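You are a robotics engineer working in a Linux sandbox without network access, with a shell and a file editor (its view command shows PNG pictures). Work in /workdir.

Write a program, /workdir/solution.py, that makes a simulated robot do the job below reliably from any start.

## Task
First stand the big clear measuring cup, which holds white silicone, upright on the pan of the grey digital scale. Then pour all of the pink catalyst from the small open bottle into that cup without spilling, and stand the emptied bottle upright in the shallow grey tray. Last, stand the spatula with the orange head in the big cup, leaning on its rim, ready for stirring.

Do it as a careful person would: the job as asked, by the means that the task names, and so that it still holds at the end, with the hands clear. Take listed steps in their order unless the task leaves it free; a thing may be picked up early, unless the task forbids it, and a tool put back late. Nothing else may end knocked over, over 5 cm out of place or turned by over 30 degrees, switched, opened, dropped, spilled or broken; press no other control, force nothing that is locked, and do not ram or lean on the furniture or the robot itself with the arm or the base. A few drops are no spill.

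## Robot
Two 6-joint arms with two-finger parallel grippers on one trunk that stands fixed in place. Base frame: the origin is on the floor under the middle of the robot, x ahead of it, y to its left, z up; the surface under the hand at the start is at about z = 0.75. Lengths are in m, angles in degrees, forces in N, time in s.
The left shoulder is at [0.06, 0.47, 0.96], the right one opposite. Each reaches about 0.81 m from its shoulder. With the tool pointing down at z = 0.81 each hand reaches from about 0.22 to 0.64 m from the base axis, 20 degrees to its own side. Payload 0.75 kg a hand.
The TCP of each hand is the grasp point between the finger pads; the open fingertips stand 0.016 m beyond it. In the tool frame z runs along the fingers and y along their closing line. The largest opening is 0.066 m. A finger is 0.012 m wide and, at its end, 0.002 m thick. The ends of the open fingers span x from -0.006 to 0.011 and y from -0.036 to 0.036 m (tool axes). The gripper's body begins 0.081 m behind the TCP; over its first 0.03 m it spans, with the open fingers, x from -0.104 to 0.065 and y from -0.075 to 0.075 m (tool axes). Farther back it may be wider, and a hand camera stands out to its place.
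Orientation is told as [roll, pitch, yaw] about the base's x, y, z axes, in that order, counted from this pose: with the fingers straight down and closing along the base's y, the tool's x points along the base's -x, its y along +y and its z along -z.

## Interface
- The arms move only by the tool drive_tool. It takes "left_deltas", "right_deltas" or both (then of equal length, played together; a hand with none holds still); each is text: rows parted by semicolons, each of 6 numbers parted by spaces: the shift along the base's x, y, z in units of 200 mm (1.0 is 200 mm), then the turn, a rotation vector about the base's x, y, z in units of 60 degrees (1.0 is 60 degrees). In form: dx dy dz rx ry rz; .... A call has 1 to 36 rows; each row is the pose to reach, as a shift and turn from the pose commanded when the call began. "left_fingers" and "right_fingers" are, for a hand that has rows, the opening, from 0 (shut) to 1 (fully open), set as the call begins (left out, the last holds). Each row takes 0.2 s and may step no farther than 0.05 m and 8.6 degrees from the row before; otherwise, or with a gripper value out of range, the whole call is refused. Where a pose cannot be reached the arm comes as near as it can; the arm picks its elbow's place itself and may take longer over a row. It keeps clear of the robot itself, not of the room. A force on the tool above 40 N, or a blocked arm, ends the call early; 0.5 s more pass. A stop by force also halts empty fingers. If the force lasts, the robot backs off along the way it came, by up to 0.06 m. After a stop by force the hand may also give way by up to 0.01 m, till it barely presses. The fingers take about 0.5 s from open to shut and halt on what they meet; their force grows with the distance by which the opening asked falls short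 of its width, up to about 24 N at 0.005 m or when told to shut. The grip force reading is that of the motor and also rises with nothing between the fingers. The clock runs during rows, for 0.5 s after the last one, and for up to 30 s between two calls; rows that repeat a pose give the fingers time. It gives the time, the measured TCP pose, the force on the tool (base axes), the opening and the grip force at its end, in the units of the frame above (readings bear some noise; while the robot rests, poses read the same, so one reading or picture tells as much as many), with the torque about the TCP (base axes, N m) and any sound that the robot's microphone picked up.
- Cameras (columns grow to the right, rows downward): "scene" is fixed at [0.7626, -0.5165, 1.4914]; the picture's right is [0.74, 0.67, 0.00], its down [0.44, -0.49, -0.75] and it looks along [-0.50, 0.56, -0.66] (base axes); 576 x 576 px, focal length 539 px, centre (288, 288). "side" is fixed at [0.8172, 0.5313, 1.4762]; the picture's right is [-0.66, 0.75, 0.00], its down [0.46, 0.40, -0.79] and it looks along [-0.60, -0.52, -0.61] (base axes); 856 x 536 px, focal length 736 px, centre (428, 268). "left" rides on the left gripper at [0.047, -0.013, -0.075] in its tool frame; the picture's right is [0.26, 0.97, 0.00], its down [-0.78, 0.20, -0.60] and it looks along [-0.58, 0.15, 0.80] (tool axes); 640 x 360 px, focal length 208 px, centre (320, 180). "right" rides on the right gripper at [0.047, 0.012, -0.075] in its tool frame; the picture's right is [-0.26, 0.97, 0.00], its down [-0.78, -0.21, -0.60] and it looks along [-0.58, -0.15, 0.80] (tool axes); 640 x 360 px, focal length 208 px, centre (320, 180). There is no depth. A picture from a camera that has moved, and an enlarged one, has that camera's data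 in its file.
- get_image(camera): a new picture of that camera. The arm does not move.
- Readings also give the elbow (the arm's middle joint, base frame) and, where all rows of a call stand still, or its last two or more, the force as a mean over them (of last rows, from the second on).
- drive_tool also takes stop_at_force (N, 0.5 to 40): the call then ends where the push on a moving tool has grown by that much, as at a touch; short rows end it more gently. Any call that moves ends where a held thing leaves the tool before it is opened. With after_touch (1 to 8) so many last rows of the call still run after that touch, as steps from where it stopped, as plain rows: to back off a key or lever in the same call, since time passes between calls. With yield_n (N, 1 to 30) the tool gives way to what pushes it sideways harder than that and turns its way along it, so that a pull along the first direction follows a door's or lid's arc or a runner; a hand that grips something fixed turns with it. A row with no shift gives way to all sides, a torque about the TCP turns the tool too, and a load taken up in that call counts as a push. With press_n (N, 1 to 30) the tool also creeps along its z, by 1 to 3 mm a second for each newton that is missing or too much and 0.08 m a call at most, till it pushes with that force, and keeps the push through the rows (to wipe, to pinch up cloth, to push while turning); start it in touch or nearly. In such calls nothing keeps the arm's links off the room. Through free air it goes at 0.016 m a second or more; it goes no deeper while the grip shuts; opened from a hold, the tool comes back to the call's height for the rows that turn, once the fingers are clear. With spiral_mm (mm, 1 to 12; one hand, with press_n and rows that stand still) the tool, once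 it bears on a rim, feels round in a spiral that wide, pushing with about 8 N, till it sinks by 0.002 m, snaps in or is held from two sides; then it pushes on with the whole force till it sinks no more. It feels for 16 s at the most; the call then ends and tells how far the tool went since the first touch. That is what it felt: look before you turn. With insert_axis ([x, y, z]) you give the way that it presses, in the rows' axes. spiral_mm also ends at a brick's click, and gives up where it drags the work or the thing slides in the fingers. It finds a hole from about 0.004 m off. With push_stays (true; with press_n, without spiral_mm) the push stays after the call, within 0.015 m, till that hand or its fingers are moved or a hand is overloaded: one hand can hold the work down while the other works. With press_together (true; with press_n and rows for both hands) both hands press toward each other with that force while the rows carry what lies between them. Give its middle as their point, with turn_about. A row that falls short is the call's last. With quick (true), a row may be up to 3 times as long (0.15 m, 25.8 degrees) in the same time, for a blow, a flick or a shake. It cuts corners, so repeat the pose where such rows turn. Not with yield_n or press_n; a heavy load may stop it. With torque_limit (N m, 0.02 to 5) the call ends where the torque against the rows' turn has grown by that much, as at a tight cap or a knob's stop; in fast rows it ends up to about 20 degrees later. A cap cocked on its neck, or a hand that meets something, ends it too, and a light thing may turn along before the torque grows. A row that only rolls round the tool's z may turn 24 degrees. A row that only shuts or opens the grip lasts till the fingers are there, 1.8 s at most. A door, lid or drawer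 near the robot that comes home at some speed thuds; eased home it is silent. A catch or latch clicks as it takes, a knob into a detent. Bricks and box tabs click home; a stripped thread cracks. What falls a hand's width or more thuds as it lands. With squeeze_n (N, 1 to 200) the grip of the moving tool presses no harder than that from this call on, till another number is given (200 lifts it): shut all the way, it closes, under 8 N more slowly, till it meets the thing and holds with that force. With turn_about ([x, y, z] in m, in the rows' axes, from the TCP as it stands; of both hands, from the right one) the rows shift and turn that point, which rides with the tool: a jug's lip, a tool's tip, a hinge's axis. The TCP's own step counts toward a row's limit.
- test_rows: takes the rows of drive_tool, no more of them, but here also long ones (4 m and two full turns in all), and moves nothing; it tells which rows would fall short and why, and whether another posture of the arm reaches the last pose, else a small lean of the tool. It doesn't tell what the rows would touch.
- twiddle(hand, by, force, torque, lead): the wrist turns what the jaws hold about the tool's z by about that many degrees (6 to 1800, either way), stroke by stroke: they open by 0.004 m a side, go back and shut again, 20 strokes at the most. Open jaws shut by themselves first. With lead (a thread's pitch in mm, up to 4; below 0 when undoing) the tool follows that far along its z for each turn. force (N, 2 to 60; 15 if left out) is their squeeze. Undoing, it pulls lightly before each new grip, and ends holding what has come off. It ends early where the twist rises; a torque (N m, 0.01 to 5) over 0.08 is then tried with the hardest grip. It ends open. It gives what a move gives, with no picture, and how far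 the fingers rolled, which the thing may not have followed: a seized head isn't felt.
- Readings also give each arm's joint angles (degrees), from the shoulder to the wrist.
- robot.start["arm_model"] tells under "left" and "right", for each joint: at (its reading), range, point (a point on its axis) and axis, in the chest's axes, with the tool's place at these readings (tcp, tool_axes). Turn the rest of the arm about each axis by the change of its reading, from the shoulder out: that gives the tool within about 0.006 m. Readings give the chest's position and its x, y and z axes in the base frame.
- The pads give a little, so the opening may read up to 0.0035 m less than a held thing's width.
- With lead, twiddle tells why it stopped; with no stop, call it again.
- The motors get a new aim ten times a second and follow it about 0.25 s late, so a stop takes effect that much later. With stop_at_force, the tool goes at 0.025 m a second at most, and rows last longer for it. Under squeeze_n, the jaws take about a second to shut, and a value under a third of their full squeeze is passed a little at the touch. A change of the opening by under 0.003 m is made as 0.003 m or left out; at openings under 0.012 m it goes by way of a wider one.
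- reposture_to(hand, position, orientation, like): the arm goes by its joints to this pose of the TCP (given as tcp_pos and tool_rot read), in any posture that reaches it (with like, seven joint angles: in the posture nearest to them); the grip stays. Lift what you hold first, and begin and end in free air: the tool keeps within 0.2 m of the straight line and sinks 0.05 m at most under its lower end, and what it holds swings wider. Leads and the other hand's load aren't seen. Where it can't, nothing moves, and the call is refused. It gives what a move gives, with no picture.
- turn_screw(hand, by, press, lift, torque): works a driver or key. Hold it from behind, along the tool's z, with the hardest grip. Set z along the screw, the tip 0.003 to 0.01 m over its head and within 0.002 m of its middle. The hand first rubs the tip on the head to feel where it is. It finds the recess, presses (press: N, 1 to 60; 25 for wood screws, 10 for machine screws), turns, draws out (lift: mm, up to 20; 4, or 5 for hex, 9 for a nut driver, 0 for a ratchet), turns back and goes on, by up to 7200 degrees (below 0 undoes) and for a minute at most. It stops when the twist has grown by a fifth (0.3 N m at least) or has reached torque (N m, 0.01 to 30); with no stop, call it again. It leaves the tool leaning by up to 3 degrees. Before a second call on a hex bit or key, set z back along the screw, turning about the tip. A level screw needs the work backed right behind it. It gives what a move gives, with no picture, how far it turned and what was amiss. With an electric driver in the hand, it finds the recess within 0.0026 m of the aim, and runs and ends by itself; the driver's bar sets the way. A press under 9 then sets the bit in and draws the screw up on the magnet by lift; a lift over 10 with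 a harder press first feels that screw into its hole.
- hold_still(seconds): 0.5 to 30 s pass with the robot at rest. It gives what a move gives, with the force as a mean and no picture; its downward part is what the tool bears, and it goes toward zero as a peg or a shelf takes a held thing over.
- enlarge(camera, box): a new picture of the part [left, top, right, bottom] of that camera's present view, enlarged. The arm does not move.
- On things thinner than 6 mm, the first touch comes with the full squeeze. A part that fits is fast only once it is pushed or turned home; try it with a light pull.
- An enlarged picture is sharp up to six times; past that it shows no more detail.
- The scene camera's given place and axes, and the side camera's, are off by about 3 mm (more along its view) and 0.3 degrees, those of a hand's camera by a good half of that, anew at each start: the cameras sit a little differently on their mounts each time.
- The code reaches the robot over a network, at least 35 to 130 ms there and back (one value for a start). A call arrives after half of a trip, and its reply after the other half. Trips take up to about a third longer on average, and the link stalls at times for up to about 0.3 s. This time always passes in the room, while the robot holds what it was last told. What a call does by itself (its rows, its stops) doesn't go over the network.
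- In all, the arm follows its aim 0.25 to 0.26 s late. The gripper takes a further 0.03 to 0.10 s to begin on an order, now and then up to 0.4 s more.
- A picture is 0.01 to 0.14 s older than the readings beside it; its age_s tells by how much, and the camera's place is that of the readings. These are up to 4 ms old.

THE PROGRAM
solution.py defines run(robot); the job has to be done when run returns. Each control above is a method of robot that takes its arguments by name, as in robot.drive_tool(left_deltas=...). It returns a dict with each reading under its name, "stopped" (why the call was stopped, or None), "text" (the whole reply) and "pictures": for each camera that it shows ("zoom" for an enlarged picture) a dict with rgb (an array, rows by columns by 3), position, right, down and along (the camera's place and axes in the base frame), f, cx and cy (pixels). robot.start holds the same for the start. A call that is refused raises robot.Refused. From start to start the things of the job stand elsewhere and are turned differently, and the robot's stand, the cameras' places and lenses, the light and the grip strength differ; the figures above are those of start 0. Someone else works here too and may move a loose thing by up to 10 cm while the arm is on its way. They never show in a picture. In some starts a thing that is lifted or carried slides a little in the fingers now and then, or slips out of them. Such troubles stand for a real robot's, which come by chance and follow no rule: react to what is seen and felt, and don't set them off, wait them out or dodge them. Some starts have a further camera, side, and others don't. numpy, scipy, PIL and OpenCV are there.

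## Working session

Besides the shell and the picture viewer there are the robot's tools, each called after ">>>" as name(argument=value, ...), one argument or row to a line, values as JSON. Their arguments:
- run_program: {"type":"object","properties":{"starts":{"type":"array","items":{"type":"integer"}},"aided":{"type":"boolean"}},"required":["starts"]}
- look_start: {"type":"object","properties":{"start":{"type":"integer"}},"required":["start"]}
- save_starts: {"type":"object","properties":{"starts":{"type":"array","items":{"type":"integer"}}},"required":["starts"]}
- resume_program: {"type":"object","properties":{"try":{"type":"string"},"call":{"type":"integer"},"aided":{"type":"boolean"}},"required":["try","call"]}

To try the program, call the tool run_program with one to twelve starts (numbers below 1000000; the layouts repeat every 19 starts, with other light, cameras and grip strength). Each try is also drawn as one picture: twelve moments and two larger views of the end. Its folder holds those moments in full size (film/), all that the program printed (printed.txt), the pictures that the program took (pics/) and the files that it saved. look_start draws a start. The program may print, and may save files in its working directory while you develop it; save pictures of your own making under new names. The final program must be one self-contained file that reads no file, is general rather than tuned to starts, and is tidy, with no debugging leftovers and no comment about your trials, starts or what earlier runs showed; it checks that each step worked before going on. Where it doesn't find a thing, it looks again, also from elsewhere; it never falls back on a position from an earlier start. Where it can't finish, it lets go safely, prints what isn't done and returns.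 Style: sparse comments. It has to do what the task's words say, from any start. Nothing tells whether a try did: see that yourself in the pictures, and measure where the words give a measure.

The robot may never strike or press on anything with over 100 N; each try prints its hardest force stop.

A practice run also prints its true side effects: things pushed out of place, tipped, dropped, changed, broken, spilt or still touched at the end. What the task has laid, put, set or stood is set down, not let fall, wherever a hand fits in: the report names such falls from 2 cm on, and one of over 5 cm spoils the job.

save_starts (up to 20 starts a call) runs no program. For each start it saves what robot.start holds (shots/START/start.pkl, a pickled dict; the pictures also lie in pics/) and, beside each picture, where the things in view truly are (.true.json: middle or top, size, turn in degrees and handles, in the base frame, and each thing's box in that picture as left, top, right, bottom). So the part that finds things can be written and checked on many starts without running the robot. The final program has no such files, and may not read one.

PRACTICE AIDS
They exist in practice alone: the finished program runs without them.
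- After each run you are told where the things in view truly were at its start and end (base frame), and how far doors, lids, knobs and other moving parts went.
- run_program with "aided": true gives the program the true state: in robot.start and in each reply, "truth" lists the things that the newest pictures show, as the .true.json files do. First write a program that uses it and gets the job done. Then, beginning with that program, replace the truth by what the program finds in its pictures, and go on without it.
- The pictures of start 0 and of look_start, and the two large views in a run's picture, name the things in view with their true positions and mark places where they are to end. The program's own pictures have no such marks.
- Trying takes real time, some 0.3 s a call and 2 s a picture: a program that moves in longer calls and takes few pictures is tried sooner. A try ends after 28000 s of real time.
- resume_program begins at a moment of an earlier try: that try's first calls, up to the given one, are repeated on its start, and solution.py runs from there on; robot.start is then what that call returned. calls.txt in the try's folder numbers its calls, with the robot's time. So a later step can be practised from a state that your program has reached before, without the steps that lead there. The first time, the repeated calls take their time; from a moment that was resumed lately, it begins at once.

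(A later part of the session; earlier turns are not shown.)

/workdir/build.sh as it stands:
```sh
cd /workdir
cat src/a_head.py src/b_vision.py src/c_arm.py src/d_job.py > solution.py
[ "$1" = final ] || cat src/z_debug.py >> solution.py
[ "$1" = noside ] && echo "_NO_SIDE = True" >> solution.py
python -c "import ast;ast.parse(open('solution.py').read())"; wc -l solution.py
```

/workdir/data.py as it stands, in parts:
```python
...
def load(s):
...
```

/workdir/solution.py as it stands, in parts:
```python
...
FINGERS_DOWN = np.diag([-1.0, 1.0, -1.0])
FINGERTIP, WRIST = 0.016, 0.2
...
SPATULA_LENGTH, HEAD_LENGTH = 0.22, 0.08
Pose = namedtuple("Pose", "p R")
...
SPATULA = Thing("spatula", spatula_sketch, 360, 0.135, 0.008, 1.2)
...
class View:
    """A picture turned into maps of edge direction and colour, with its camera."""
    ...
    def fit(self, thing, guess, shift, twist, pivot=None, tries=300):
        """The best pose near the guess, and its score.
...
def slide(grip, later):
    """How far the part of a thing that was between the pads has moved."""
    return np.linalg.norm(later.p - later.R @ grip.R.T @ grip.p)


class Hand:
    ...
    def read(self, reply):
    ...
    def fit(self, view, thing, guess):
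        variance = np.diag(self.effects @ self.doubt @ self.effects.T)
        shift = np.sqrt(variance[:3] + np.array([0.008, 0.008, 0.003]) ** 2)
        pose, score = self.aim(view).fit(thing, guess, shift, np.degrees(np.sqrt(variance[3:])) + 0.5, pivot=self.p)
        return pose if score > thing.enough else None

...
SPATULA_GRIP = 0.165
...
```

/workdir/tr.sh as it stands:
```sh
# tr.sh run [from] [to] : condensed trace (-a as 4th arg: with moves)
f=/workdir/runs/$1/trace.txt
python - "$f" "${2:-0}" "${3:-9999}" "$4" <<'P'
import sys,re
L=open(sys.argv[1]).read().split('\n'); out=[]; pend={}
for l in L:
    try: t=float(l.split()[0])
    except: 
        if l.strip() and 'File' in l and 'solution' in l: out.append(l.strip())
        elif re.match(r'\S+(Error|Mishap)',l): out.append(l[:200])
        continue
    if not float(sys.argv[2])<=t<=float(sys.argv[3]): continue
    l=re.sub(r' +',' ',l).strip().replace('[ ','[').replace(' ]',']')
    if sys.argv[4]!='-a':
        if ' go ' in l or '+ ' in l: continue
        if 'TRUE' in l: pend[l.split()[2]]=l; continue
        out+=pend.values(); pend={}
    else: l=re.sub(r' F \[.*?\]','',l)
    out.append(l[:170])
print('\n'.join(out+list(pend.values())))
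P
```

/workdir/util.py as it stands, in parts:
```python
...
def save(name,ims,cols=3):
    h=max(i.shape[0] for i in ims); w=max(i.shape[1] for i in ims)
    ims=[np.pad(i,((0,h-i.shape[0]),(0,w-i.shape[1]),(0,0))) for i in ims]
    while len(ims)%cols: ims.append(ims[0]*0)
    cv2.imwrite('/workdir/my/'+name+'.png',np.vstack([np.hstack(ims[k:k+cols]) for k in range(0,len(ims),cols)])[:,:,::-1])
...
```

View /workdir/my/z.png

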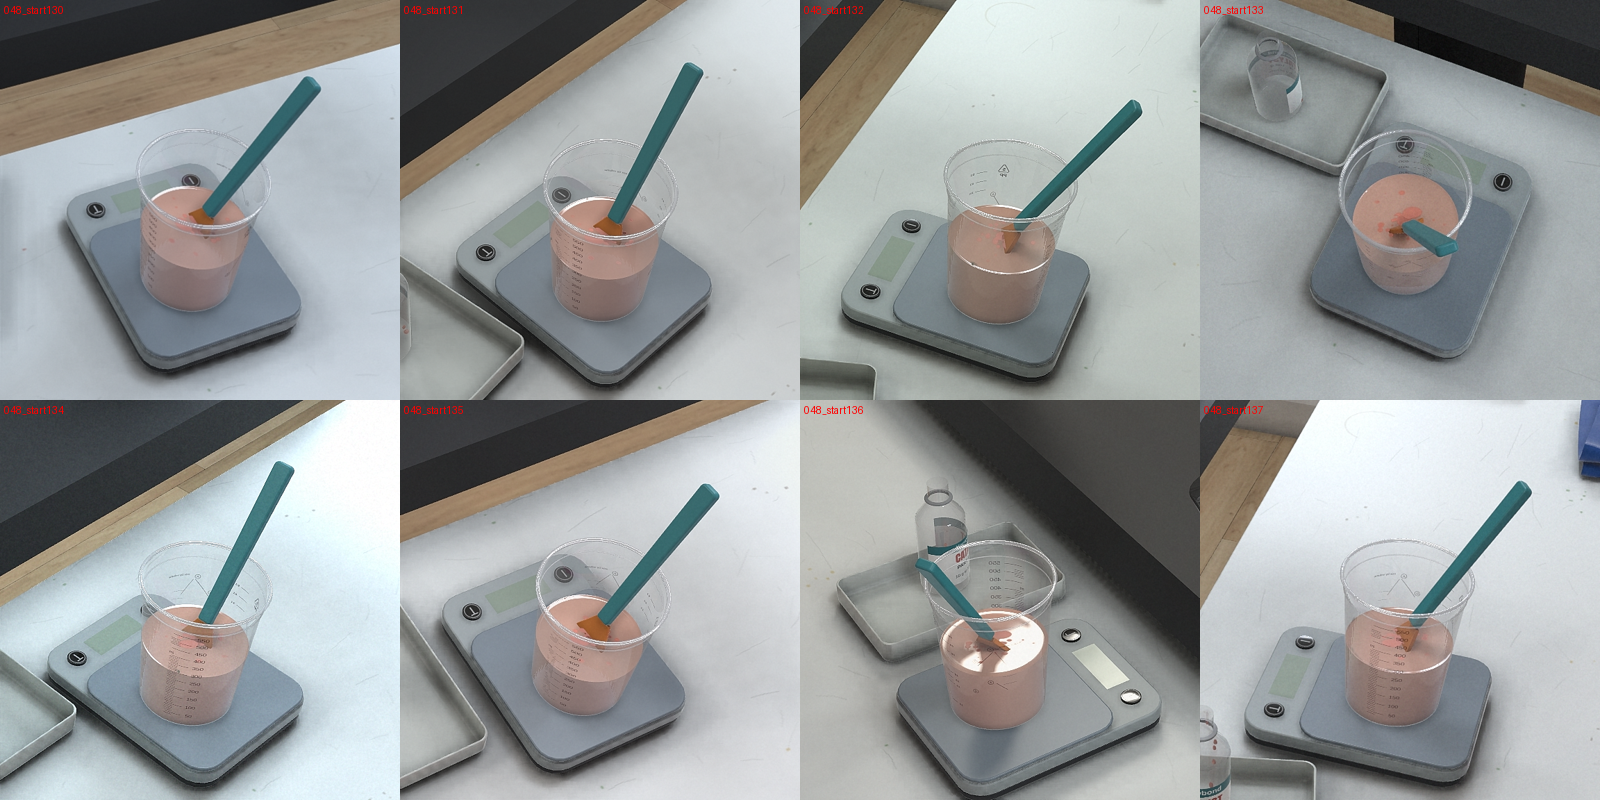

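```bash
cd /workdir; ls runs/048_start136 runs/048_start136/film; sed -n 14,48p runs/048_start130/calls.txt | cut -c1-150; ls runs/048_start130/pics | head -40
```

```text
runs/048_start136:
calls.txt
film
film.png
pics
printed.txt
solution.py

runs/048_start136/film:
00_0s.png
01_17s.png
02_42s.png
03_77s.png
04_101s.png
05_122s.png
06_154s.png
07_193s.png
08_242s.png
09_317s.png
10_388s.png
11_470s.png
14 19.8 s enlarge
15 20.4 s enlarge
16 22.5 s drive_tool
17 24.3 s reposture_to
18 26.3 s drive_tool
19 26.3 s get_image
20 27.7 s drive_tool
21 28.6 s drive_tool
22 28.7 s get_image
23 31.0 s drive_tool
24 31.1 s get_image
25 33.0 s drive_tool
26 33.2 s get_image
27 35.1 s drive_tool
28 35.2 s get_image
29 37.1 s drive_tool
30 37.2 s get_image
31 37.7 s get_image
32 39.2 s drive_tool
33 40.2 s drive_tool
34 41.2 s drive_tool
35 42.1 s drive_tool
36 43.1 s drive_tool
37 44.1 s drive_tool
38 45.1 s drive_tool
39 46.0 s drive_tool
40 47.0 s drive_tool
41 49.4 s drive_tool
42 50.6 s drive_tool
43 52.8 s drive_tool
44 54.8 s reposture_to
45 56.1 s drive_tool
46 56.2 s get_image
47 56.4 s get_image
48 58.3 s enlarge
000_left.json
000_left.png
000_right.json
000_right.png
000_scene.json
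000_scene.png
000_side.json
000_side.png
006_scene.json
006_scene.png
007_side.json
007_side.png
008_zoom.json
008_zoom.png
010_zoom.json
010_zoom.png
013_left.json
013_left.png
014_scene.json
014_scene.png
015_side.json
015_side.png
016_zoom.json
016_zoom.png
017_zoom.json
017_zoom.png
022_left.json
022_left.png
025_left.json
025_left.png
028_left.json
028_left.png
030_left.json
030_left.png
032_left.json
032_left.png
035_left.json
035_left.png
036_left.json
036_left.png
```

```bash
cd /workdir; awk '$2>255 && $2<395' runs/048_start136/calls.txt | cut -c1-110 | grep -vE "drive_tool" ; ls runs/048_start136/pics | grep png | tail -45 | tr '\n' ' '
```

```text
182 255.4 s get_image
194 266.8 s get_image
196 268.8 s get_image
198 270.6 s get_image
204 280.0 s reposture_to
206 281.4 s get_image
207 281.6 s get_image
208 284.6 s enlarge
209 285.2 s enlarge
210 287.4 s reposture_to
212 289.6 s get_image
214 291.7 s get_image
226 302.9 s get_image
228 304.8 s get_image
230 306.6 s get_image
234 317.3 s enlarge
237 328.5 s get_image
239 331.2 s reposture_to
242 334.6 s enlarge
243 335.2 s get_image
247 340.2 s reposture_to
255 363.5 s get_image
274 386.4 s reposture_to
276 387.8 s get_image
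277 388.0 s get_image
278 391.1 s enlarge
279 391.8 s enlarge
280 394.2 s reposture_to
168_zoom.png 169_right.png 175_zoom.png 176_right.png 192_right.png 198_zoom.png 199_zoom.png 202_scene.png 203_side.png 204_zoom.png 205_zoom.png 208_right.png 210_right.png 223_right.png 225_right.png 227_right.png 236_scene.png 237_side.png 238_zoom.png 239_zoom.png 242_right.png 244_right.png 257_right.png 259_right.png 261_right.png 266_zoom.png 269_right.png 275_zoom.png 276_right.png 289_right.png 311_scene.png 312_side.png 313_zoom.png 314_zoom.png 317_right.png 319_right.png 331_right.png 333_right.png 335_right.png 339_zoom.png 343_right.png 348_zoom.png 349_right.png 369_zoom.png 370_zoom.png 
```

```bash
cd /workdir; python - <<'E'
from PIL import Image, ImageDraw
import glob
def sheet(run, names, out, cols=4):
    W=Image.new('RGB',(cols*480,270*((len(names)+cols-1)//cols)))
    for k,n in enumerate(names):
        i=Image.open(glob.glob(f'runs/{run}/pics/{n}_*.png')[0]).convert('RGB'); i.thumbnail((480,270)); ImageDraw.Draw(i).text((4,4),n,fill=(255,0,0))
        W.paste(i,(480*(k%cols),270*(k//cols)))
    W.save(out)
sheet('048_start136',['223','225','227','238','257','259','261','269','276','289','311','313','333','335','343','349'],'my/a.png')
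import os
L=sorted(f[:3] for f in os.listdir('runs/048_start130/pics') if f.endswith('png') and 21<int(f[:3])<75)
print(L)
sheet('048_start130',L[:16],'my/b.png')
E
```

```text
['022', '025', '028', '030', '032', '035', '036', '054', '055', '056', '057', '061', '063', '067', '069', '072', '074']
```

View /workdir/my/a.png

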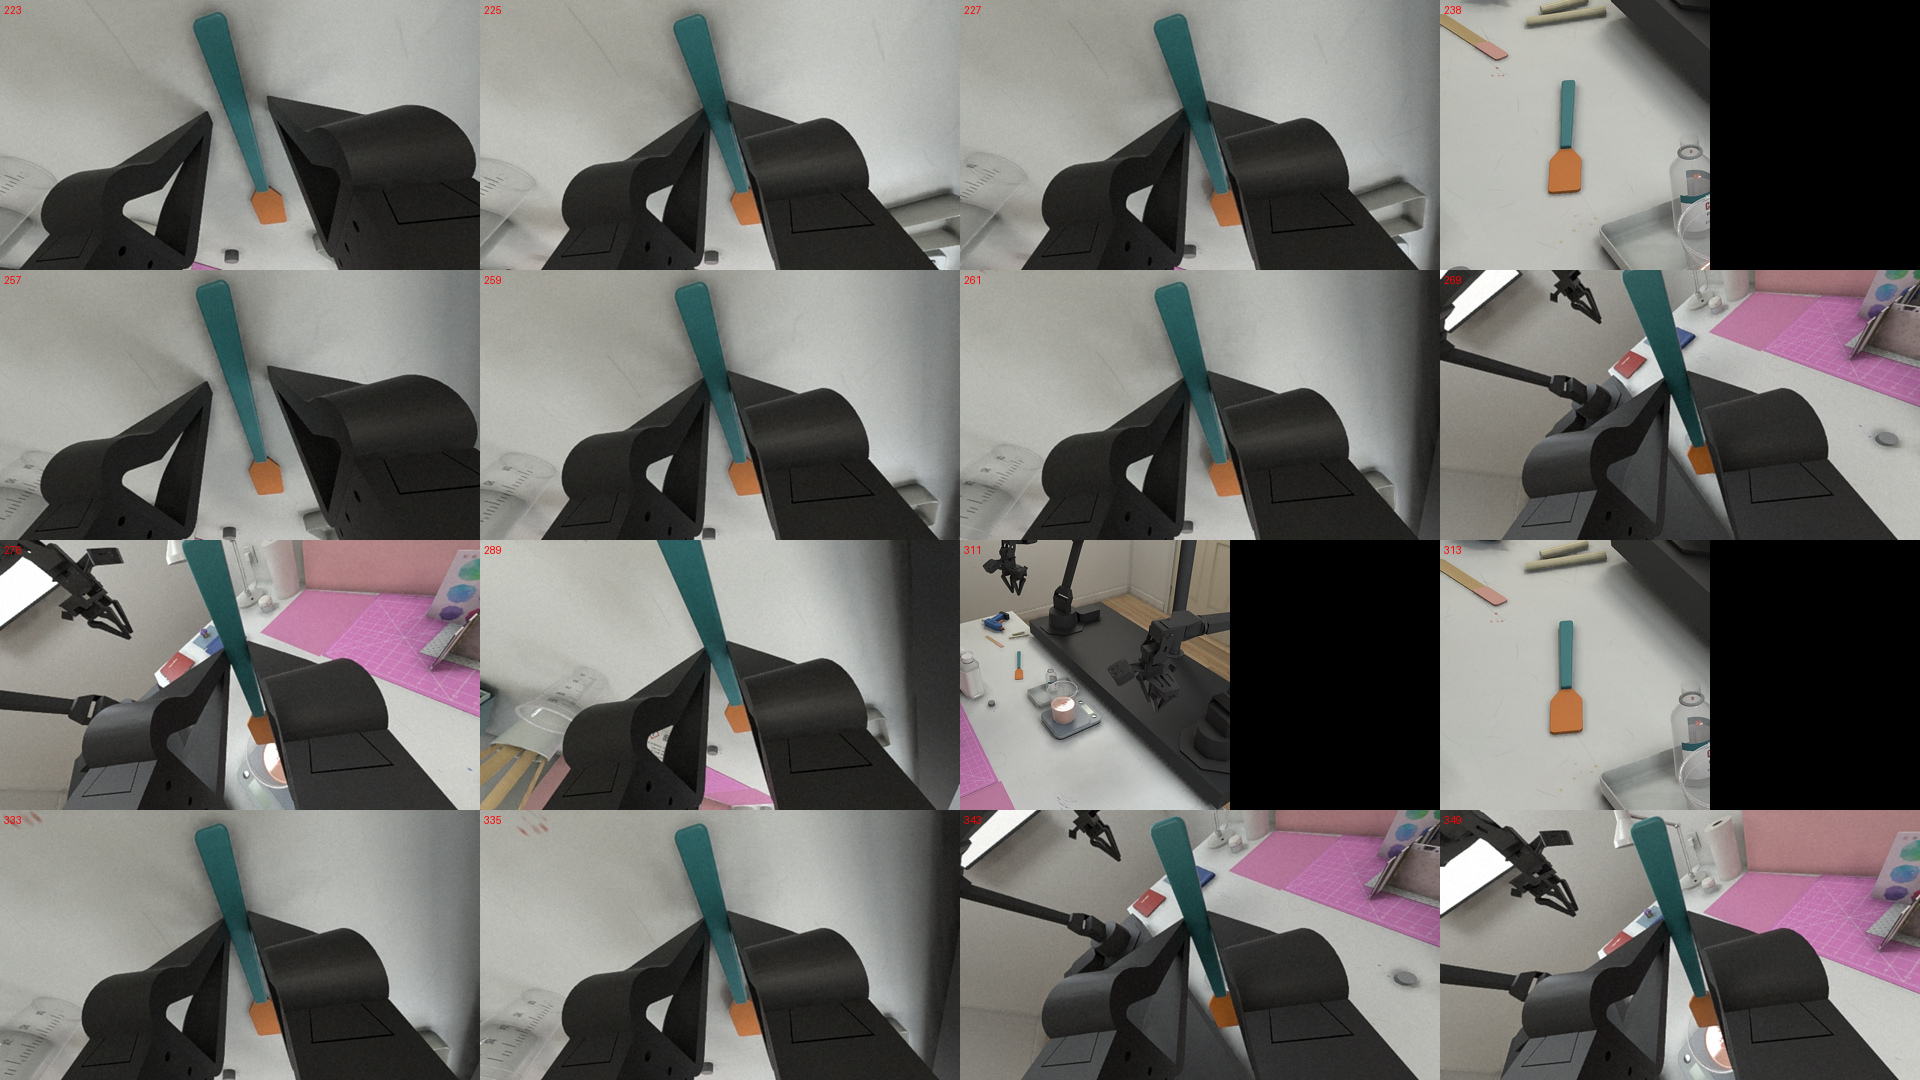

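View /workdir/my/b.png

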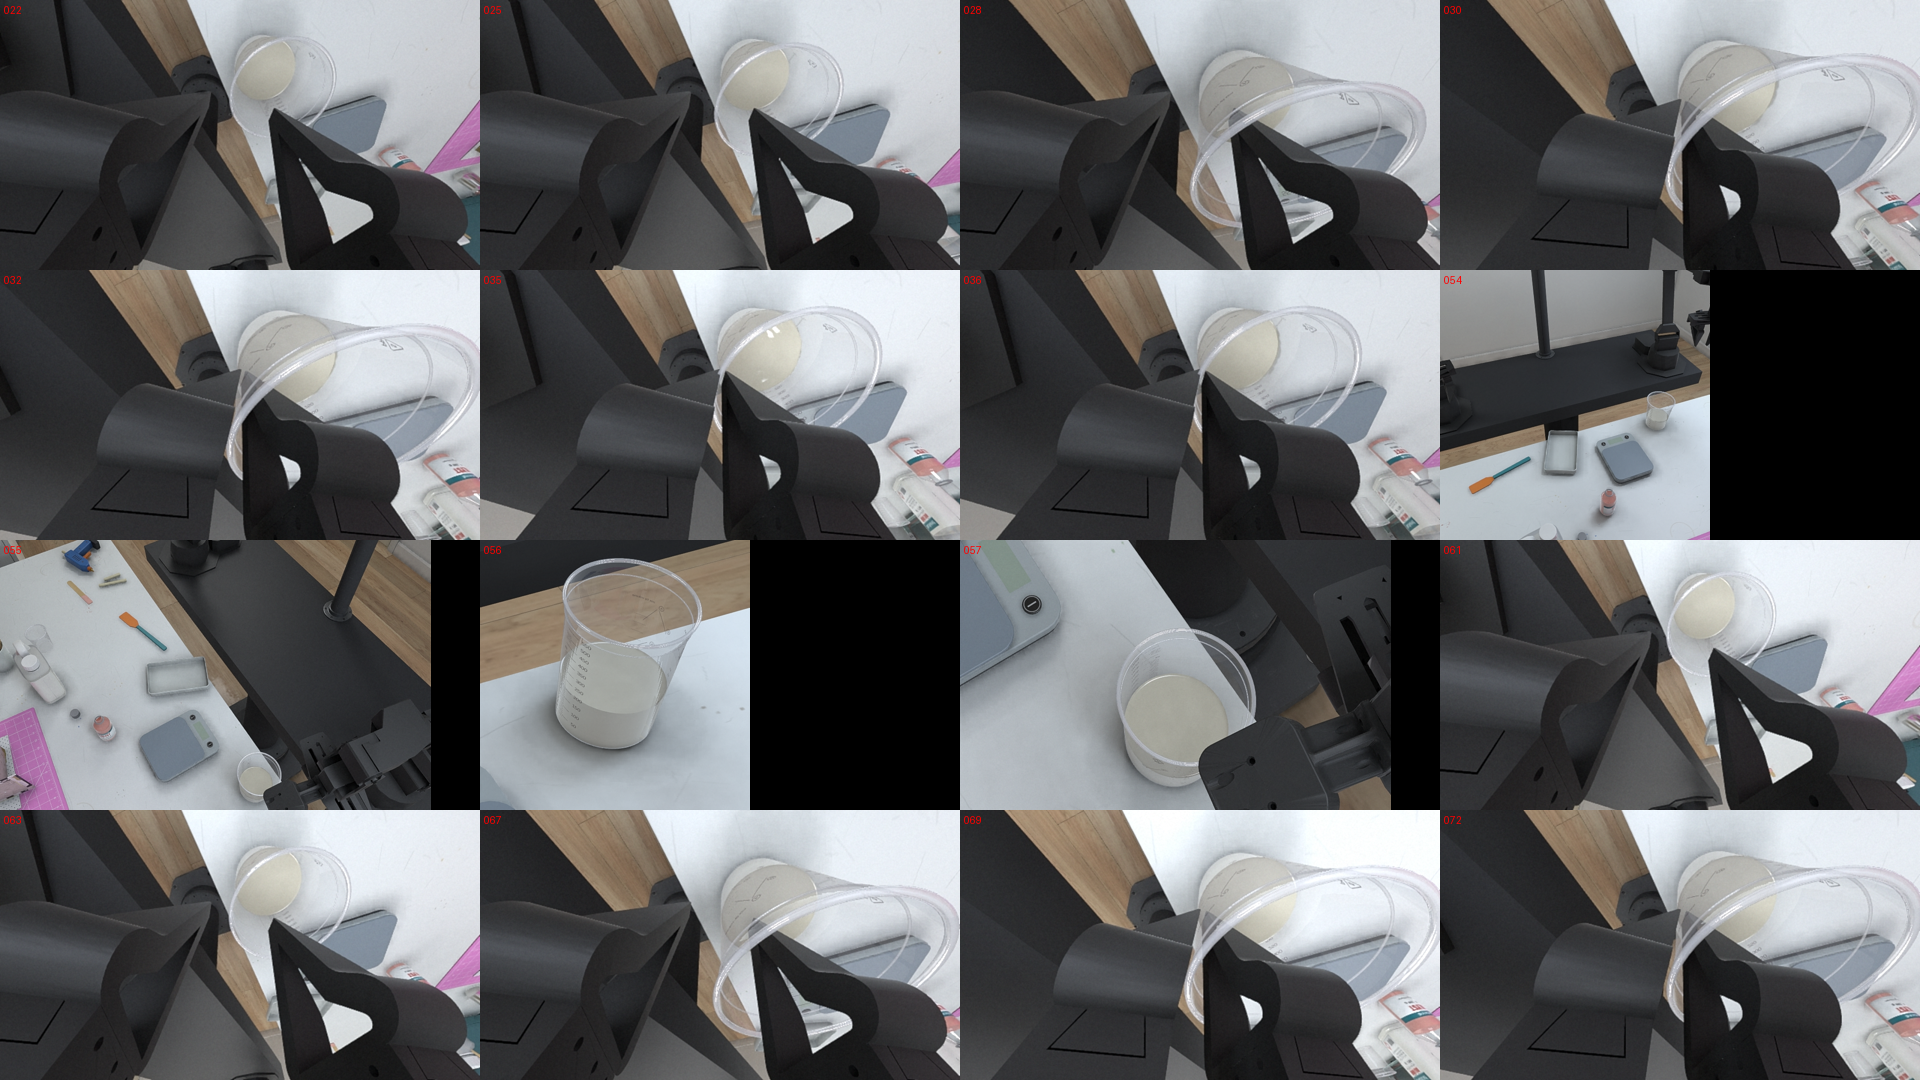

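```bash
cd /workdir; cat src/e8.py; cat runs/048_start136/pics/225_right.json; echo; cat t_rel.py | head -40
```

```text
_J = Job.__init__
def _start(self, robot):
    robot.start = dict(robot.start)
    robot.start['pictures'] = {k: robot.get_image(camera=k)['pictures'][k] for k in ('scene', 'side')}
    _J(self, robot)
    self.scale = Pose(np.array([.442, .05, .75]), np.eye(3)); self.cup_look = MIXTURE
    self.to_do = self.to_do[-1:]
    arm = self.right
    if 0.005 < arm.width < 0.02:
        p, R = arm.p, arm.R
        sp = Pose(np.array([.258 + .05, -.328, .75]), turn(Z, -158.7))
        place = flat(sp.p + sp.R[:, 0] * (SPATULA_LENGTH / 2 - SPATULA_GRIP))
        arm.wanted = stance(place + .768 * Z, 90, wrap(arm.heading(place) + 158.7)); arm.p = arm.wanted[:3]
        self.load = Load(arm, SPATULA, sp, (0.005, 0.019), HALF_OPEN)
        arm.p = p; arm.lose_track()
        try: self.load.check()
        except Mishap: pass
Job.__init__ = _start
{"position": [0.3072, -0.4344, 0.8429], "right": [-0.7624, 0.6467, 0.0214], "down": [0.5391, 0.6166, 0.5737], "along": [0.3579, 0.449, -0.8188], "f": 207.7, "cx": 320.0, "cy": 180.0, "age_s": 0.038}
import re,sys,glob,numpy as np
for f in sorted(sum([glob.glob('runs/%s*/trace.txt'%a) for a in sys.argv[1:]],[])):
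    L=open(f).read().split('\n'); k=[i for i,l in enumerate(L) if 'touch right' in l]
    if not k: continue
    k=k[-1]
    def true(name,i):
        for l in L[i::-1]:
            m=re.search(r'TRUE %s \[(.*?)\] yaw (\S+) tilt (\S+)'%name,l)
            if m: return np.array(eval(m[1])),float(m[2]),float(m[3])
    if not true('spatula',k) or true('spatula',k)[0][2]<.85: continue
    errs=[float(re.search(r'err \[(.*?)\]',l)[1].split()[2]) for l in L[k-40:k] if ' go r' in l][-9:]
    j=[i for i,l in enumerate(L) if 'fingers right 1' in l][-1]
    c0,s0=true('cup',k),true('spatula',k); c1=true('cup',j); c2,s2=true('cup',len(L)-1),true('spatula',len(L)-1)
    out=c0[0][:2]-[.06,-.47]; out/=np.linalg.norm(out); B=np.array([out,[-out[1],out[0]]])
    g=lambda v:(B@v[:2]*1000).round().astype(int)
    print(f.split('/')[1],'held',g(s0[0]-c0[0]),'z',s0[0][2],'tilt',s0[2],'| slide',g(c1[0]-c0[0]),g(c2[0]-c0[0]),'| end',g(s2[0]-c2[0]),s2[0][2],'errs',np.round(errs).astype(int))
```

```bash
cd /workdir; cat > t_136.py <<'E'
import json,glob,numpy as np
from PIL import Image
exec(open('solution.py').read())
np.set_printoptions(suppress=True,precision=1)
def own(run,n):
    j=json.load(open(f'runs/{run}/pics/{n}_right.json')); j['rgb']=np.array(Image.open(f'runs/{run}/pics/{n}_right.png').convert('RGB'))
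    j.update(position=[0.047,0.012,-0.075],right=[-.2588,.9659,0],down=[-.777,-.208,-.594],along=[-.574,-.154,.804])
    return View(j)
R0=FINGERS_DOWN.T@np.eye(3)
def prior(dx=0,dz=0):
    return Pose(np.array([-(SPATULA_GRIP-SPATULA_LENGTH/2)+dx,0,FINGERTIP+dz]),R0)
for names in (['225','227'],['259','261','269','276','289'],['333','335','343','349']):
  for dx in (0,-.005,.005):
    g=prior(dx); first=None; out=[]
    for n in names:
        p,s=own('048_start136',n).fit(SPATULA,g,[0.012,0.002,0.0005],[2,7,2],pivot=np.zeros(3))
        first=first or p
        out.append('%s s%.2f p%s slide %.1f turn %.1f'%(n,s,(p.p*1000).round(0),1000*slide(first,p),Rotation.from_matrix(p.R@R0.T).as_rotvec(degrees=True)[1]))
        if s>SPATULA.enough: g=p
    print(dx,' | '.join(out))
E
python t_136.py
```

```text
0 225 s2.22 p[-58.  -2.  19.] slide 0.0 turn 2.7 | 227 s2.23 p[-58.  -2.  18.] slide 0.1 turn 2.1
-0.005 225 s2.22 p[-58.  -2.  19.] slide 0.0 turn 2.6 | 227 s2.23 p[-58.  -2.  18.] slide 0.2 turn 2.0
0.005 225 s2.22 p[-58.  -2.  18.] slide 0.0 turn 2.8 | 227 s2.24 p[-58.  -2.  18.] slide 0.1 turn 2.2
0 259 s2.26 p[-58.  -3.  18.] slide 0.0 turn 2.4 | 261 s2.34 p[-58.  -2.  18.] slide 0.2 turn 2.0 | 269 s2.09 p[-49.  -3.  26.] slide 5.5 turn 10.4 | 276 s1.87 p[-50.  -3.  27.] slide 4.8 turn 10.7 | 289 s1.97 p[-43.  -3.  31.] slide 9.1 turn 15.5
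-0.005 259 s2.26 p[-58.  -3.  18.] slide 0.0 turn 2.3 | 261 s2.34 p[-58.  -2.  18.] slide 0.1 turn 1.9 | 269 s2.09 p[-49.  -3.  26.] slide 5.4 turn 10.3 | 276 s1.86 p[-49.  -3.  27.] slide 4.8 turn 10.7 | 289 s1.96 p[-43.  -4.  31.] slide 9.0 turn 15.4
0.005 259 s2.26 p[-58.  -2.  18.] slide 0.0 turn 2.5 | 261 s2.32 p[-58.  -2.  18.] slide 0.3 turn 2.1 | 269 s2.09 p[-49.  -3.  26.] slide 5.7 turn 10.4 | 276 s1.87 p[-49.  -3.  26.] slide 5.0 turn 10.8 | 289 s1.96 p[-43.  -3.  31.] slide 9.3 turn 15.5
0 333 s2.30 p[-58.  -2.  18.] slide 0.0 turn 2.5 | 335 s2.31 p[-58.  -2.  18.] slide 0.2 turn 2.2 | 343 s2.10 p[-57.  -2.  22.] slide 0.4 turn 6.0 | 349 s1.95 p[-57.  -2.  22.] slide 0.7 turn 5.9
-0.005 333 s2.25 p[-58.  -2.  19.] slide 0.0 turn 2.5 | 335 s2.31 p[-58.  -2.  18.] slide 0.2 turn 2.1 | 343 s2.11 p[-57.  -2.  22.] slide 0.4 turn 5.9 | 349 s1.95 p[-57.  -2.  22.] slide 0.7 turn 5.9
0.005 333 s2.30 p[-58.  -2.  18.] slide 0.0 turn 2.7 | 335 s2.31 p[-58.  -2.  18.] slide 0.2 turn 2.3 | 343 s2.10 p[-57.  -2.  22.] slide 0.4 turn 6.0 | 349 s1.95 p[-57.  -2.  22.] slide 0.7 turn 6.0
```

```bash
cd /workdir; sed -n '196,207p;232,275p' runs/048_start136/calls.txt | cut -c1-200 | paste -sd'|' ; cat runs/048_start136/pics/276_right.json; echo;  cat runs/048_start136/pics/289_right.json
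```

```text
196 268.8 s get_image|197 270.6 s drive_tool|198 270.6 s get_image|199 272.9 s drive_tool|200 273.8 s drive_tool|201 275.4 s drive_tool|202 276.4 s drive_tool|203 278.6 s drive_tool|204 280.0 s reposture_to|205 281.3 s drive_tool|206 281.4 s get_image|207 281.6 s get_image|232 310.7 s drive_tool|233 317.3 s drive_tool|234 317.3 s enlarge|235 325.6 s drive_tool|236 328.4 s drive_tool|237 328.5 s get_image|238 330.3 s drive_tool|239 331.2 s reposture_to|240 333.6 s drive_tool|241 334.5 s drive_tool|242 334.6 s enlarge|243 335.2 s get_image|244 336.5 s drive_tool|245 337.9 s drive_tool|246 339.3 s drive_tool|247 340.2 s reposture_to|248 341.0 s drive_tool|249 342.2 s drive_tool|250 349.9 s drive_tool|251 357.5 s drive_tool|252 361.3 s drive_tool|253 362.5 s drive_tool|254 363.4 s drive_tool|255 363.5 s get_image|256 365.5 s drive_tool|257 366.5 s drive_tool|258 367.5 s drive_tool|259 368.4 s drive_tool|260 369.4 s drive_tool|261 370.4 s drive_tool|262 371.4 s drive_tool|263 372.4 s drive_tool|264 373.3 s drive_tool|265 374.3 s drive_tool|266 375.3 s drive_tool|267 376.3 s drive_tool|268 377.2 s drive_tool|269 378.2 s drive_tool|270 379.2 s drive_tool|271 380.8 s drive_tool|272 382.7 s drive_tool|273 384.9 s drive_tool|274 386.4 s reposture_to|275 387.7 s drive_tool
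{"position": [0.3592, -0.0438, 1.1595], "right": [0.6784, -0.5827, -0.4474], "down": [-0.7271, -0.4449, -0.5228], "along": [0.1056, 0.68, -0.7256], "f": 207.7, "cx": 320.0, "cy": 180.0, "age_s": 0.019}
{"position": [0.2683, -0.468, 0.9142], "right": [-0.7694, 0.6371, -0.0434], "down": [0.4716, 0.6128, 0.6342], "along": [0.4307, 0.4674, -0.772], "f": 207.7, "cx": 320.0, "cy": 180.0, "age_s": 0.019}
```

```bash
cd /workdir; sh build.sh; md5sum solution.py
```

```text
1192 solution.py
471e577b14920852b74b172f128cc62b  solution.py
```

>>> run_program(
  starts=[136],
  aided=true,
)

```text
start 136: the program ran to its end; ended at 375 s after 274 calls; force stops 0; side effects: none; picture: runs/049_start136/film.png
truly, at the start (base frame, m): big measuring cup middle [0.283, 0.321, 0.811], turned -17.0 degrees; scale pan top [0.342, 0.05, 0.775], turned -88.0 degrees; catalyst bottle middle [0.47, -0.04, 0.804], turned -135.0 degrees; drying tray middle [0.298, -0.126, 0.761], turned -1.0 degrees; mixing spatula middle [0.361, -0.346, 0.754], turned 65.0 degrees; scale tare key middle [0.251, 0.003, 0.772], slid to -0.0 (shut 0.0, open 0.002); scale power key middle [0.251, 0.097, 0.772], slid to -0.0 (shut 0.0, open 0.002); digital scale middle [0.32, 0.05, 0.762], turned -90.0 degrees; silicone can cap middle [0.56, -0.286, 0.92], turned -82.0 degrees
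truly, at the end (base frame, m): big measuring cup middle [0.345, 0.043, 0.836], turned -33.0 degrees; scale pan top [0.342, 0.05, 0.775], turned -88.0 degrees; catalyst bottle middle [0.298, -0.136, 0.808], turned -134.0 degrees; drying tray middle [0.299, -0.124, 0.761], turned -1.0 degrees; mixing spatula middle [0.369, 0.053, 0.875], turned -153.0 degrees; silicone can cap middle [0.56, -0.286, 0.92], turned -82.0 degrees; can of silicone middle [0.565, -0.318, 0.843], turned -82.0 degrees; small measuring cup middle [0.53, -0.475, 0.788], turned -70.0 degrees; hot glue stick middle [0.23, -0.625, 0.755], turned -15.0 degrees; used stick with cured rubber on it middle [0.35, -0.65, 0.751], turned -78.0 degrees; hot glue stick middle [0.22, -0.655, 0.755], turned -2.0 degrees; microfibre cloth middle [0.515, 0.568, 0.761], its own corners [[0.439, 0.651, 0.753], [0.436, 0.641, 0.759], [0.423, 0.636, 0.762], [0.445, 0.652, 0.77]], 27% lying open; wooden mixing stick middle [0.634, -0.485, 0.827], turned -164.0 degrees; wooden mixing stick middle [0.651, -0.449, 0.827], turned 102.0 degrees; notebook middle [0.265, 0.735, 0.756], turned 7.0 degrees
truly, parts that move: scale tare key slides from 0 (shut) to 2 (open) mm: -0 at the start, -0 to -0 on the way, -0 at the end; scale power key slides from 0 (shut) to 2 (open) mm: -0 at the start, -0 to -0 on the way, -0 at the end
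t 374.3 real 1005 pics 81 done 4 ['274.5 MISHAP stopped in row 6 (right hand): the held thing l', '371.5 MISHAP stopped in row 12 (right hand): the arm was blo']
```

```bash
cd /workdir; sh build.sh final; md5sum solution.py; grep MISHAP runs/049_start136/trace.txt; sh tr.sh 049_start136 262 278 -a | tail -30; echo ......; awk '$1>322' runs/049_start136/trace.txt | sed 's/  */ /g' | cut -c1-230 | grep -v "fit " | tail -60
```

```text
1113 solution.py
718ff27d6c766de5bc79761fc1f5b002  solution.py
 274.5 MISHAP stopped in row 6 (right hand): the held thing left the tool; the commanded pose is now the measured one
 371.5 MISHAP stopped in row 12 (right hand): the arm was blocked; the commanded pose is now the measured one
262.3 go r [0.342 -0.398 0.777 90. -51.281] err [-0.4 -0.2 -0.5] off [-5. -0. -3. 2. 1.] w 0.0395 q [15 16 0 133 0 33 -50] #188
263.3 go r [0.342 -0.398 0.775 90. -51.281] err [-0.2 -0.4 -0.4] off [-5. -0. -3. 2. 1.] w 0.0395 q [15 16 0 133 0 32 -50] #189
264.3 go r [0.342 -0.398 0.773 90. -51.281] err [-0.9 -0.3 -0.2] off [-5. -0. -3. 2. 1.] w 0.0395 q [14 17 0 133 0 32 -50] #190
265.2 go r [0.342 -0.398 0.771 90. -51.281] err [-1.6 -0.8 -0.8] off [-5. -0. -3. 2. 1.] w 0.0395 q [14 17 0 133 0 32 -50] #191
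266.2 go r [0.342 -0.398 0.769 90. -51.281] err [-1.1 -0.8 0.] off [-5. -0. -3. 2. 1.] w 0.0395 q [14 17 0 133 0 31 -50] #192
267.3 go r [0.342 -0.398 0.767 90. -51.281] err [-1.4 -1.2 1.] off [-5. -0. -3. 2. 1.] w 0.0395 q [14 18 0 133 0 31 -50] #193
268.3 go r [0.342 -0.398 0.772 90. -51.281] err [-1.5 -1.1 -4.] off [-5. -0. -3. 2. 1.] w 0.0395 q [14 18 0 133 0 31 -50] #194
268.3 touch right 2.8
268.3 fit 64 right spatula 1.80 seen 1.00 [0.366 -0.348 0.748] up [0. 0.1] yaw 66
268.3 sight spatula [0.366 -0.348 0.748]
270.2 fingers right 0 0.0133
270.2 fit 65 right spatula 2.27 seen 0.64 [-0.067 -0.002 0.021] up [-2. -0.2] yaw -180
270.2 held spatula [-12.4 -1.9 2.] turn [-0.2 2. 0.4]
272.0 TRUE spatula [0.355, -0.348, 0.771] yaw 64.0 tilt 1
272.0 go r [0.342 -0.398 0.796 90. -51.281] err [-7.8 -2.6 -10.3] off [-5. -0. -3. 2. 1.] w 0.0133 q [14 14 0 133 0 36 -50] #198
272.0 fit 66 right spatula 2.26 seen 0.66 [-0.069 -0.002 0.02] up [-1.7 -0.8] yaw -179
274.5 TRUE spatula [0.348, -0.354, 0.754] yaw 64.0 tilt 0
274.5 !! drive_tool stopped in row 6 (right hand): the held thing left the tool; the commanded pose is now the measured one {}
274.5 MISHAP stopped in row 6 (right hand): the held thing left the tool; the commanded pose is now the measured one
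276.1 fingers right 0.6 0.0399
277.0 go r [0.336 -0.399 0.91 93.957 -49.739] err [-2.2 -0.6 -8.5] off [-4. -1. -1. 0. 0.] w 0.0399 q [14 -3 0 125 0 62 -50] #202
......
 325.8 TRUE spatula [0.288, -0.099, 1.056] yaw -150.0 tilt 65
 328.2 TRUE spatula [0.262, -0.073, 1.063] yaw -153.0 tilt 72
 328.2 go r [ 0.279 -0.077 1.13 15. -168. ] err [ 1.5 0.5 -10.3] off [-4. -1. -3. 2. 1.] F [5.7, 12.6, 4.0] w 0.0133 q [ 61 -16 0 122 -3 4 -165] #236
 329.8 TRUE spatula [0.27, -0.065, 1.064] yaw -155.0 tilt 73
 330.9 TRUE spatula [0.278, -0.05, 1.066] yaw -162.0 tilt 77
 330.9 cross r dt 1.1 dc [ 9. 9. -2. -4. 0.] dp [12. 9. 3.] w 0.0133 q [ 60 -11 0 120 0 -3 -168]
 333.2 TRUE spatula [0.361, 0.028, 1.047] yaw 180.0 tilt 83
 333.2 go r [ 0.381 0.019 1.111 6.801 -168. ] err [-2.1 -5. -6.5] off [-4. -1. -3. 2. 1.] F [-8.4, -14.0, -1.8] w 0.0133 q [ 57 9 0 103 -2 -12 -165] #240
 334.2 TRUE spatula [0.371, 0.029, 1.052] yaw 173.0 tilt 84
 334.2 go r [ 0.381 0.019 1.111 6.801 -168. ] err [ 1. -1.8 -1.6] off [-2. 4. 3. -0. 1.] F [-7.1, -13.5, -0.4] w 0.0133 q [ 57 10 0 103 -1 -14 -167] #241
 334.2 still cup with catalyst True
 336.2 TRUE spatula [0.373, 0.031, 1.05] yaw 168.0 tilt 85
 336.2 go r [ 0.381 0.018 1.099 6.767 -168. ] err [ 3.1 -0.1 7.4] off [-2. 4. 3. -0. 1.] F [1.4, 2.7, 7.2] w 0.0133 q [ 57 11 0 103 0 -16 -168] #244
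 337.2 TRUE spatula [0.37, 0.031, 1.043] yaw 170.0 tilt 85
 337.2 go r [ 0.381 0.018 1.099 6.767 -168. ] err [ 0.4 -0.1 0.9] off [-5. 4. -4. 1. 1.] F [-0.3, -0.9, 4.5] w 0.0133 q [ 57 11 0 104 0 -16 -167] #245
 340.0 TRUE spatula [0.374, 0.041, 0.955] yaw -163.0 tilt 75
 340.0 go r [ 0.392 0.039 1.02 15.767 -168. ] err [-1.1 -2.5 -7.2] off [-5. 4. -4. 1. 1.] F [-8.4, -13.3, 0.0] w 0.0133 q [ 57 20 0 101 0 -13 -167] #246
 341.0 TRUE spatula [0.376, 0.044, 0.961] yaw -161.0 tilt 75
 341.0 go r [ 0.392 0.039 1.02 15.767 -168. ] err [-0.1 0.9 -1.9] off [-4. 7. 3. 1. 1.] F [-8.0, -13.1, -1.0] w 0.0133 q [ 58 20 0 100 0 -12 -168] #247
 342.8 TRUE spatula [0.371, 0.046, 0.915] yaw -153.0 tilt 70
 342.8 go r [ 0.39 0.045 0.972 20.767 -168. ] err [-0.7 0.5 0.2] off [-4. 7. 3. 1. 1.] F [-10.3, -14.8, -0.3] w 0.0133 q [ 58 24 0 100 0 -11 -168] #248
 343.9 TRUE spatula [0.371, 0.047, 0.905] yaw -153.0 tilt 69
 343.9 go r [ 0.39 0.047 0.963 21.767 -168. ] err [-0.4 0.2 -0.6] off [-4. 7. 3. 1. 1.] F [-8.1, -15.7, 0.4] w 0.0133 q [ 58 25 0 99 0 -11 -167] #249
 344.8 go r [ 0.39 0.047 0.961 21.767 -168. ] err [-0.3 0.3 0.1] off [-4. 7. 3. 1. 1.] F [-8.3, -13.7, 1.3] w 0.0133 q [ 58 26 0 99 0 -11 -167] #250
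 345.8 TRUE spatula [0.371, 0.047, 0.903] yaw -153.0 tilt 69
 345.8 go r [ 0.39 0.047 0.959 21.767 -168. ] err [-0.2 0.5 1.2] off [-4. 7. 3. 1. 1.] F [-4.4, -5.8, 5.1] w 0.0133 q [ 58 26 0 99 0 -11 -167] #251
 346.8 go r [ 0.39 0.047 0.957 21.767 -168. ] err [-0.1 0.8 1.8] off [-4. 7. 3. 1. 1.] F [-4.3, -5.7, 4.6] w 0.0133 q [ 58 26 0 99 0 -12 -167] #252
 347.8 TRUE spatula [0.371, 0.048, 0.9] yaw -153.0 tilt 69
 347.8 go r [ 0.39 0.047 0.955 21.767 -168. ] err [0.4 1. 2.1] off [-4. 7. 3. 1. 1.] F [-4.3, -5.9, 4.6] w 0.0133 q [ 58 26 0 99 0 -12 -167] #253
 348.7 go r [ 0.39 0.047 0.953 21.767 -168. ] err [0.6 1.5 3.1] off [-4. 7. 3. 1. 1.] F [-2.2, -1.1, 5.6] w 0.0133 q [ 58 26 0 99 0 -12 -167] #254
 349.7 TRUE spatula [0.372, 0.048, 0.895] yaw -153.0 tilt 69
 349.7 go r [ 0.39 0.047 0.951 21.767 -168. ] err [0.7 1.6 1.7] off [-4. 7. 3. 1. 1.] F [-4.2, -5.9, 5.0] w 0.0133 q [ 58 27 0 99 0 -12 -167] #255
 350.7 go r [ 0.39 0.047 0.949 21.767 -168. ] err [0.6 2. 4.3] off [-4. 7. 3. 1. 1.] F [-2.3, -0.5, 5.7] w 0.0133 q [ 58 27 0 99 0 -13 -167] #256
 351.6 go r [ 0.39 0.047 0.947 21.767 -168. ] err [0.5 2.3 3.9] off [-4. 7. 3. 1. 1.] F [-1.2, -1.1, 5.4] w 0.0133 q [ 58 27 0 99 0 -13 -167] #257
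 352.6 TRUE spatula [0.372, 0.049, 0.893] yaw -153.0 tilt 70
 352.6 go r [ 0.39 0.047 0.945 21.767 -168. ] err [0.8 2.5 5.4] off [-4. 7. 3. 1. 1.] F [1.0, 2.6, 6.3] w 0.0133 q [ 58 27 0 99 0 -13 -167] #258
 353.6 TRUE spatula [0.372, 0.049, 0.891] yaw -153.0 tilt 70
 353.6 go r [ 0.39 0.047 0.943 21.767 -168. ] err [1.2 2.5 4.9] off [-4. 7. 3. 1. 1.] F [0.5, 2.4, 5.9] w 0.0133 q [ 58 28 0 99 0 -14 -167] #259
 354.6 TRUE spatula [0.372, 0.049, 0.889] yaw -153.0 tilt 70
 354.6 go r [ 0.39 0.047 0.941 21.767 -168. ] err [1.2 2.8 5.1] off [-4. 7. 3. 1. 1.] F [0.3, 1.8, 6.6] w 0.0133 q [ 58 28 0 99 0 -14 -167] #260
 355.5 TRUE spatula [0.372, 0.05, 0.887] yaw -153.0 tilt 70
 355.5 go r [ 0.39 0.047 0.939 21.767 -168. ] err [1.3 2.9 5.2] off [-4. 7. 3. 1. 1.] F [0.2, 1.9, 5.9] w 0.0133 q [ 58 28 0 99 0 -14 -167] #261
 356.5 go r [ 0.39 0.047 0.937 21.767 -168. ] err [1.4 3.2 5.6] off [-4. 7. 3. 1. 1.] F [0.0, 2.1, 5.8] w 0.0133 q [ 58 28 0 99 0 -14 -167] #262
 357.5 TRUE spatula [0.373, 0.05, 0.884] yaw -153.0 tilt 70
 357.5 go r [ 0.39 0.047 0.935 21.767 -168. ] err [1.6 3.1 5.9] off [-4. 7. 3. 1. 1.] F [0.6, 1.8, 5.5] w 0.0133 q [ 58 28 0 99 0 -15 -167] #263
 358.5 go r [ 0.39 0.047 0.933 21.767 -168. ] err [1.7 3.2 7.6] off [-4. 7. 3. 1. 1.] F [-0.6, 0.7, 6.8] w 0.0133 q [ 58 28 0 99 0 -15 -167] #264
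 359.5 go r [ 0.39 0.047 0.931 21.767 -168. ] err [1.9 3.4 9.6] off [-4. 7. 3. 1. 1.] F [3.0, 3.4, 7.3] w 0.0133 q [ 58 29 0 99 0 -15 -167] #265
 360.5 go r [ 0.39 0.047 0.929 21.767 -168. ] err [ 2.2 3.7 11.5] off [-4. 7. 3. 1. 1.] F [0.7, 1.1, 9.3] w 0.0133 q [ 58 29 0 99 0 -16 -167] #266
 361.5 go r [ 0.39 0.047 0.935 21.767 -168. ] err [2.1 3.7 5.7] off [-4. 7. 3. 1. 1.] F [2.6, 3.6, 2.8] w 0.0133 q [ 58 29 0 100 0 -16 -167] #267
 361.5 touch right -8.7
 363.3 TRUE spatula [0.369, 0.053, 0.875] yaw -153.0 tilt 58
 363.3 fingers right 1 0.0658
 368.5 go r [ 0.404 0.038 1.018 21.767 -168. ] err [ -1. 4.3 -25.4] off [-4. 7. 3. 1. 1.] F [1.4, -1.1, -10.0] w 0.0658 q [ 57 23 0 96 -3 -4 -162] #270
 371.5 !! drive_tool stopped in row 12 (right hand): the arm was blocked; the commanded pose is now the measured one {}
 371.5 MISHAP stopped in row 12 (right hand): the arm was blocked; the commanded pose is now the measured one
 374.3 go r [ 0.296 -0.428 1.08 90. 0. ] err [ 4.7 4.9 -5.2] off [0. 0. 3. 0. 0.] F [1.7, 1.5, -8.8] w 0.0658 q [ 10 -21 0 109 1 94 -1] #272
 374.3 still cup with catalyst True
 374.3 share 81 scene+ 1.0
 374.3 DONE stand_spatula_in_cup
```

```bash
cd /workdir; for r in 036 037 038 039 040 041 042 043 044 045 046 047 049; do for f in runs/${r}_*/trace.txt; do [ -f $f ] && grep -H MISHAP $f | cut -c1-150; done; done | sed 's/runs.//; s/.trace.txt//' ; ls -d runs/03[6-9]_*/trace.txt runs/04*/trace.txt | wc -l; tail -12 runs/049_start136/calls.txt
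```

```text
036_start60: 215.5 MISHAP the spatula is not where it was
036_start76:  83.2 MISHAP the right hand fell short
036_start76:  95.2 MISHAP the right hand fell short
036_start76: 242.6 MISHAP the spatula is not between the fingers
036_start79: 212.9 MISHAP the spatula is not where it was
036_start80: 227.9 MISHAP the spatula is not between the fingers
037_start76:  38.3 MISHAP stopped in row 10 (left hand): the held thing left the tool; the commanded pose is now the measured one
037_start76: 140.5 MISHAP the empty bottle has slid in the fingers
037_start81: 251.5 MISHAP stopped in row 6 (right hand): the held thing left the tool; the commanded pose is now the measured one
037_start81: 289.9 MISHAP stopped in row 6 (right hand): the held thing left the tool; the commanded pose is now the measured one
037_start81: 383.9 MISHAP stopped (right hand): the force on the tool passed its limit at 40 N (the readings are from after the stop); 
037_start84:  71.1 MISHAP the cup does not rest where it should
037_start84: 164.3 MISHAP the cup does not rest where it should
037_start84: 256.7 MISHAP the cup does not rest where it should
037_start84: 348.5 MISHAP the cup does not rest where it should
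038_start90:  30.9 MISHAP the cup has slid in the fingers
039_start95: 271.0 MISHAP the spatula has slid in the fingers
039_start96: 301.3 MISHAP the spatula is not where it was
039_start97: 325.2 MISHAP stopped in row 1 (right hand): the held thing left the tool; the commanded pose is now the measured one
039_start99: 339.2 MISHAP stopped in row 6 (right hand): the held thing left the tool; the commanded pose is now the measured one
040_start107: 285.1 MISHAP stopped in row 6 (right hand): the held thing left the tool; the commanded pose is now the measured one
040_start107: 327.2 MISHAP stopped in row 3 (right hand): the force on the tool passed its limit at 40 N (the readings are from after t
042_start107: 130.1 MISHAP stopped in row 4 (right hand): the held thing left the tool; the commanded pose is now the measured one
042_start107: 138.4 MISHAP stopped in row 4 (right hand): the force on the tool passed its limit at 40 N (the readings are from after t
042_start107: 147.3 MISHAP stopped in row 3 (right hand): the force on the tool passed its limit at 40 N (the readings are from after t
042_start112:  38.3 MISHAP the cup has slid in the fingers
042_start112:  76.8 MISHAP the cup has slid in the fingers
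047_start129: 342.5 MISHAP the spatula does not sit in the grip as it should
049_start136: 274.5 MISHAP stopped in row 6 (right hand): the held thing left the tool; the commanded pose is now the measured one
049_start136: 371.5 MISHAP stopped in row 12 (right hand): the arm was blocked; the commanded pose is now the measured one
51
263 357.5 s drive_tool
264 358.5 s drive_tool
265 359.5 s drive_tool
266 360.5 s drive_tool
267 361.5 s drive_tool
268 363.3 s drive_tool
269 365.8 s hold_still
270 368.5 s drive_tool
271 371.5 s drive_tool
272 374.3 s reposture_to
273 374.3 s enlarge
274 375.0 s enlarge
```

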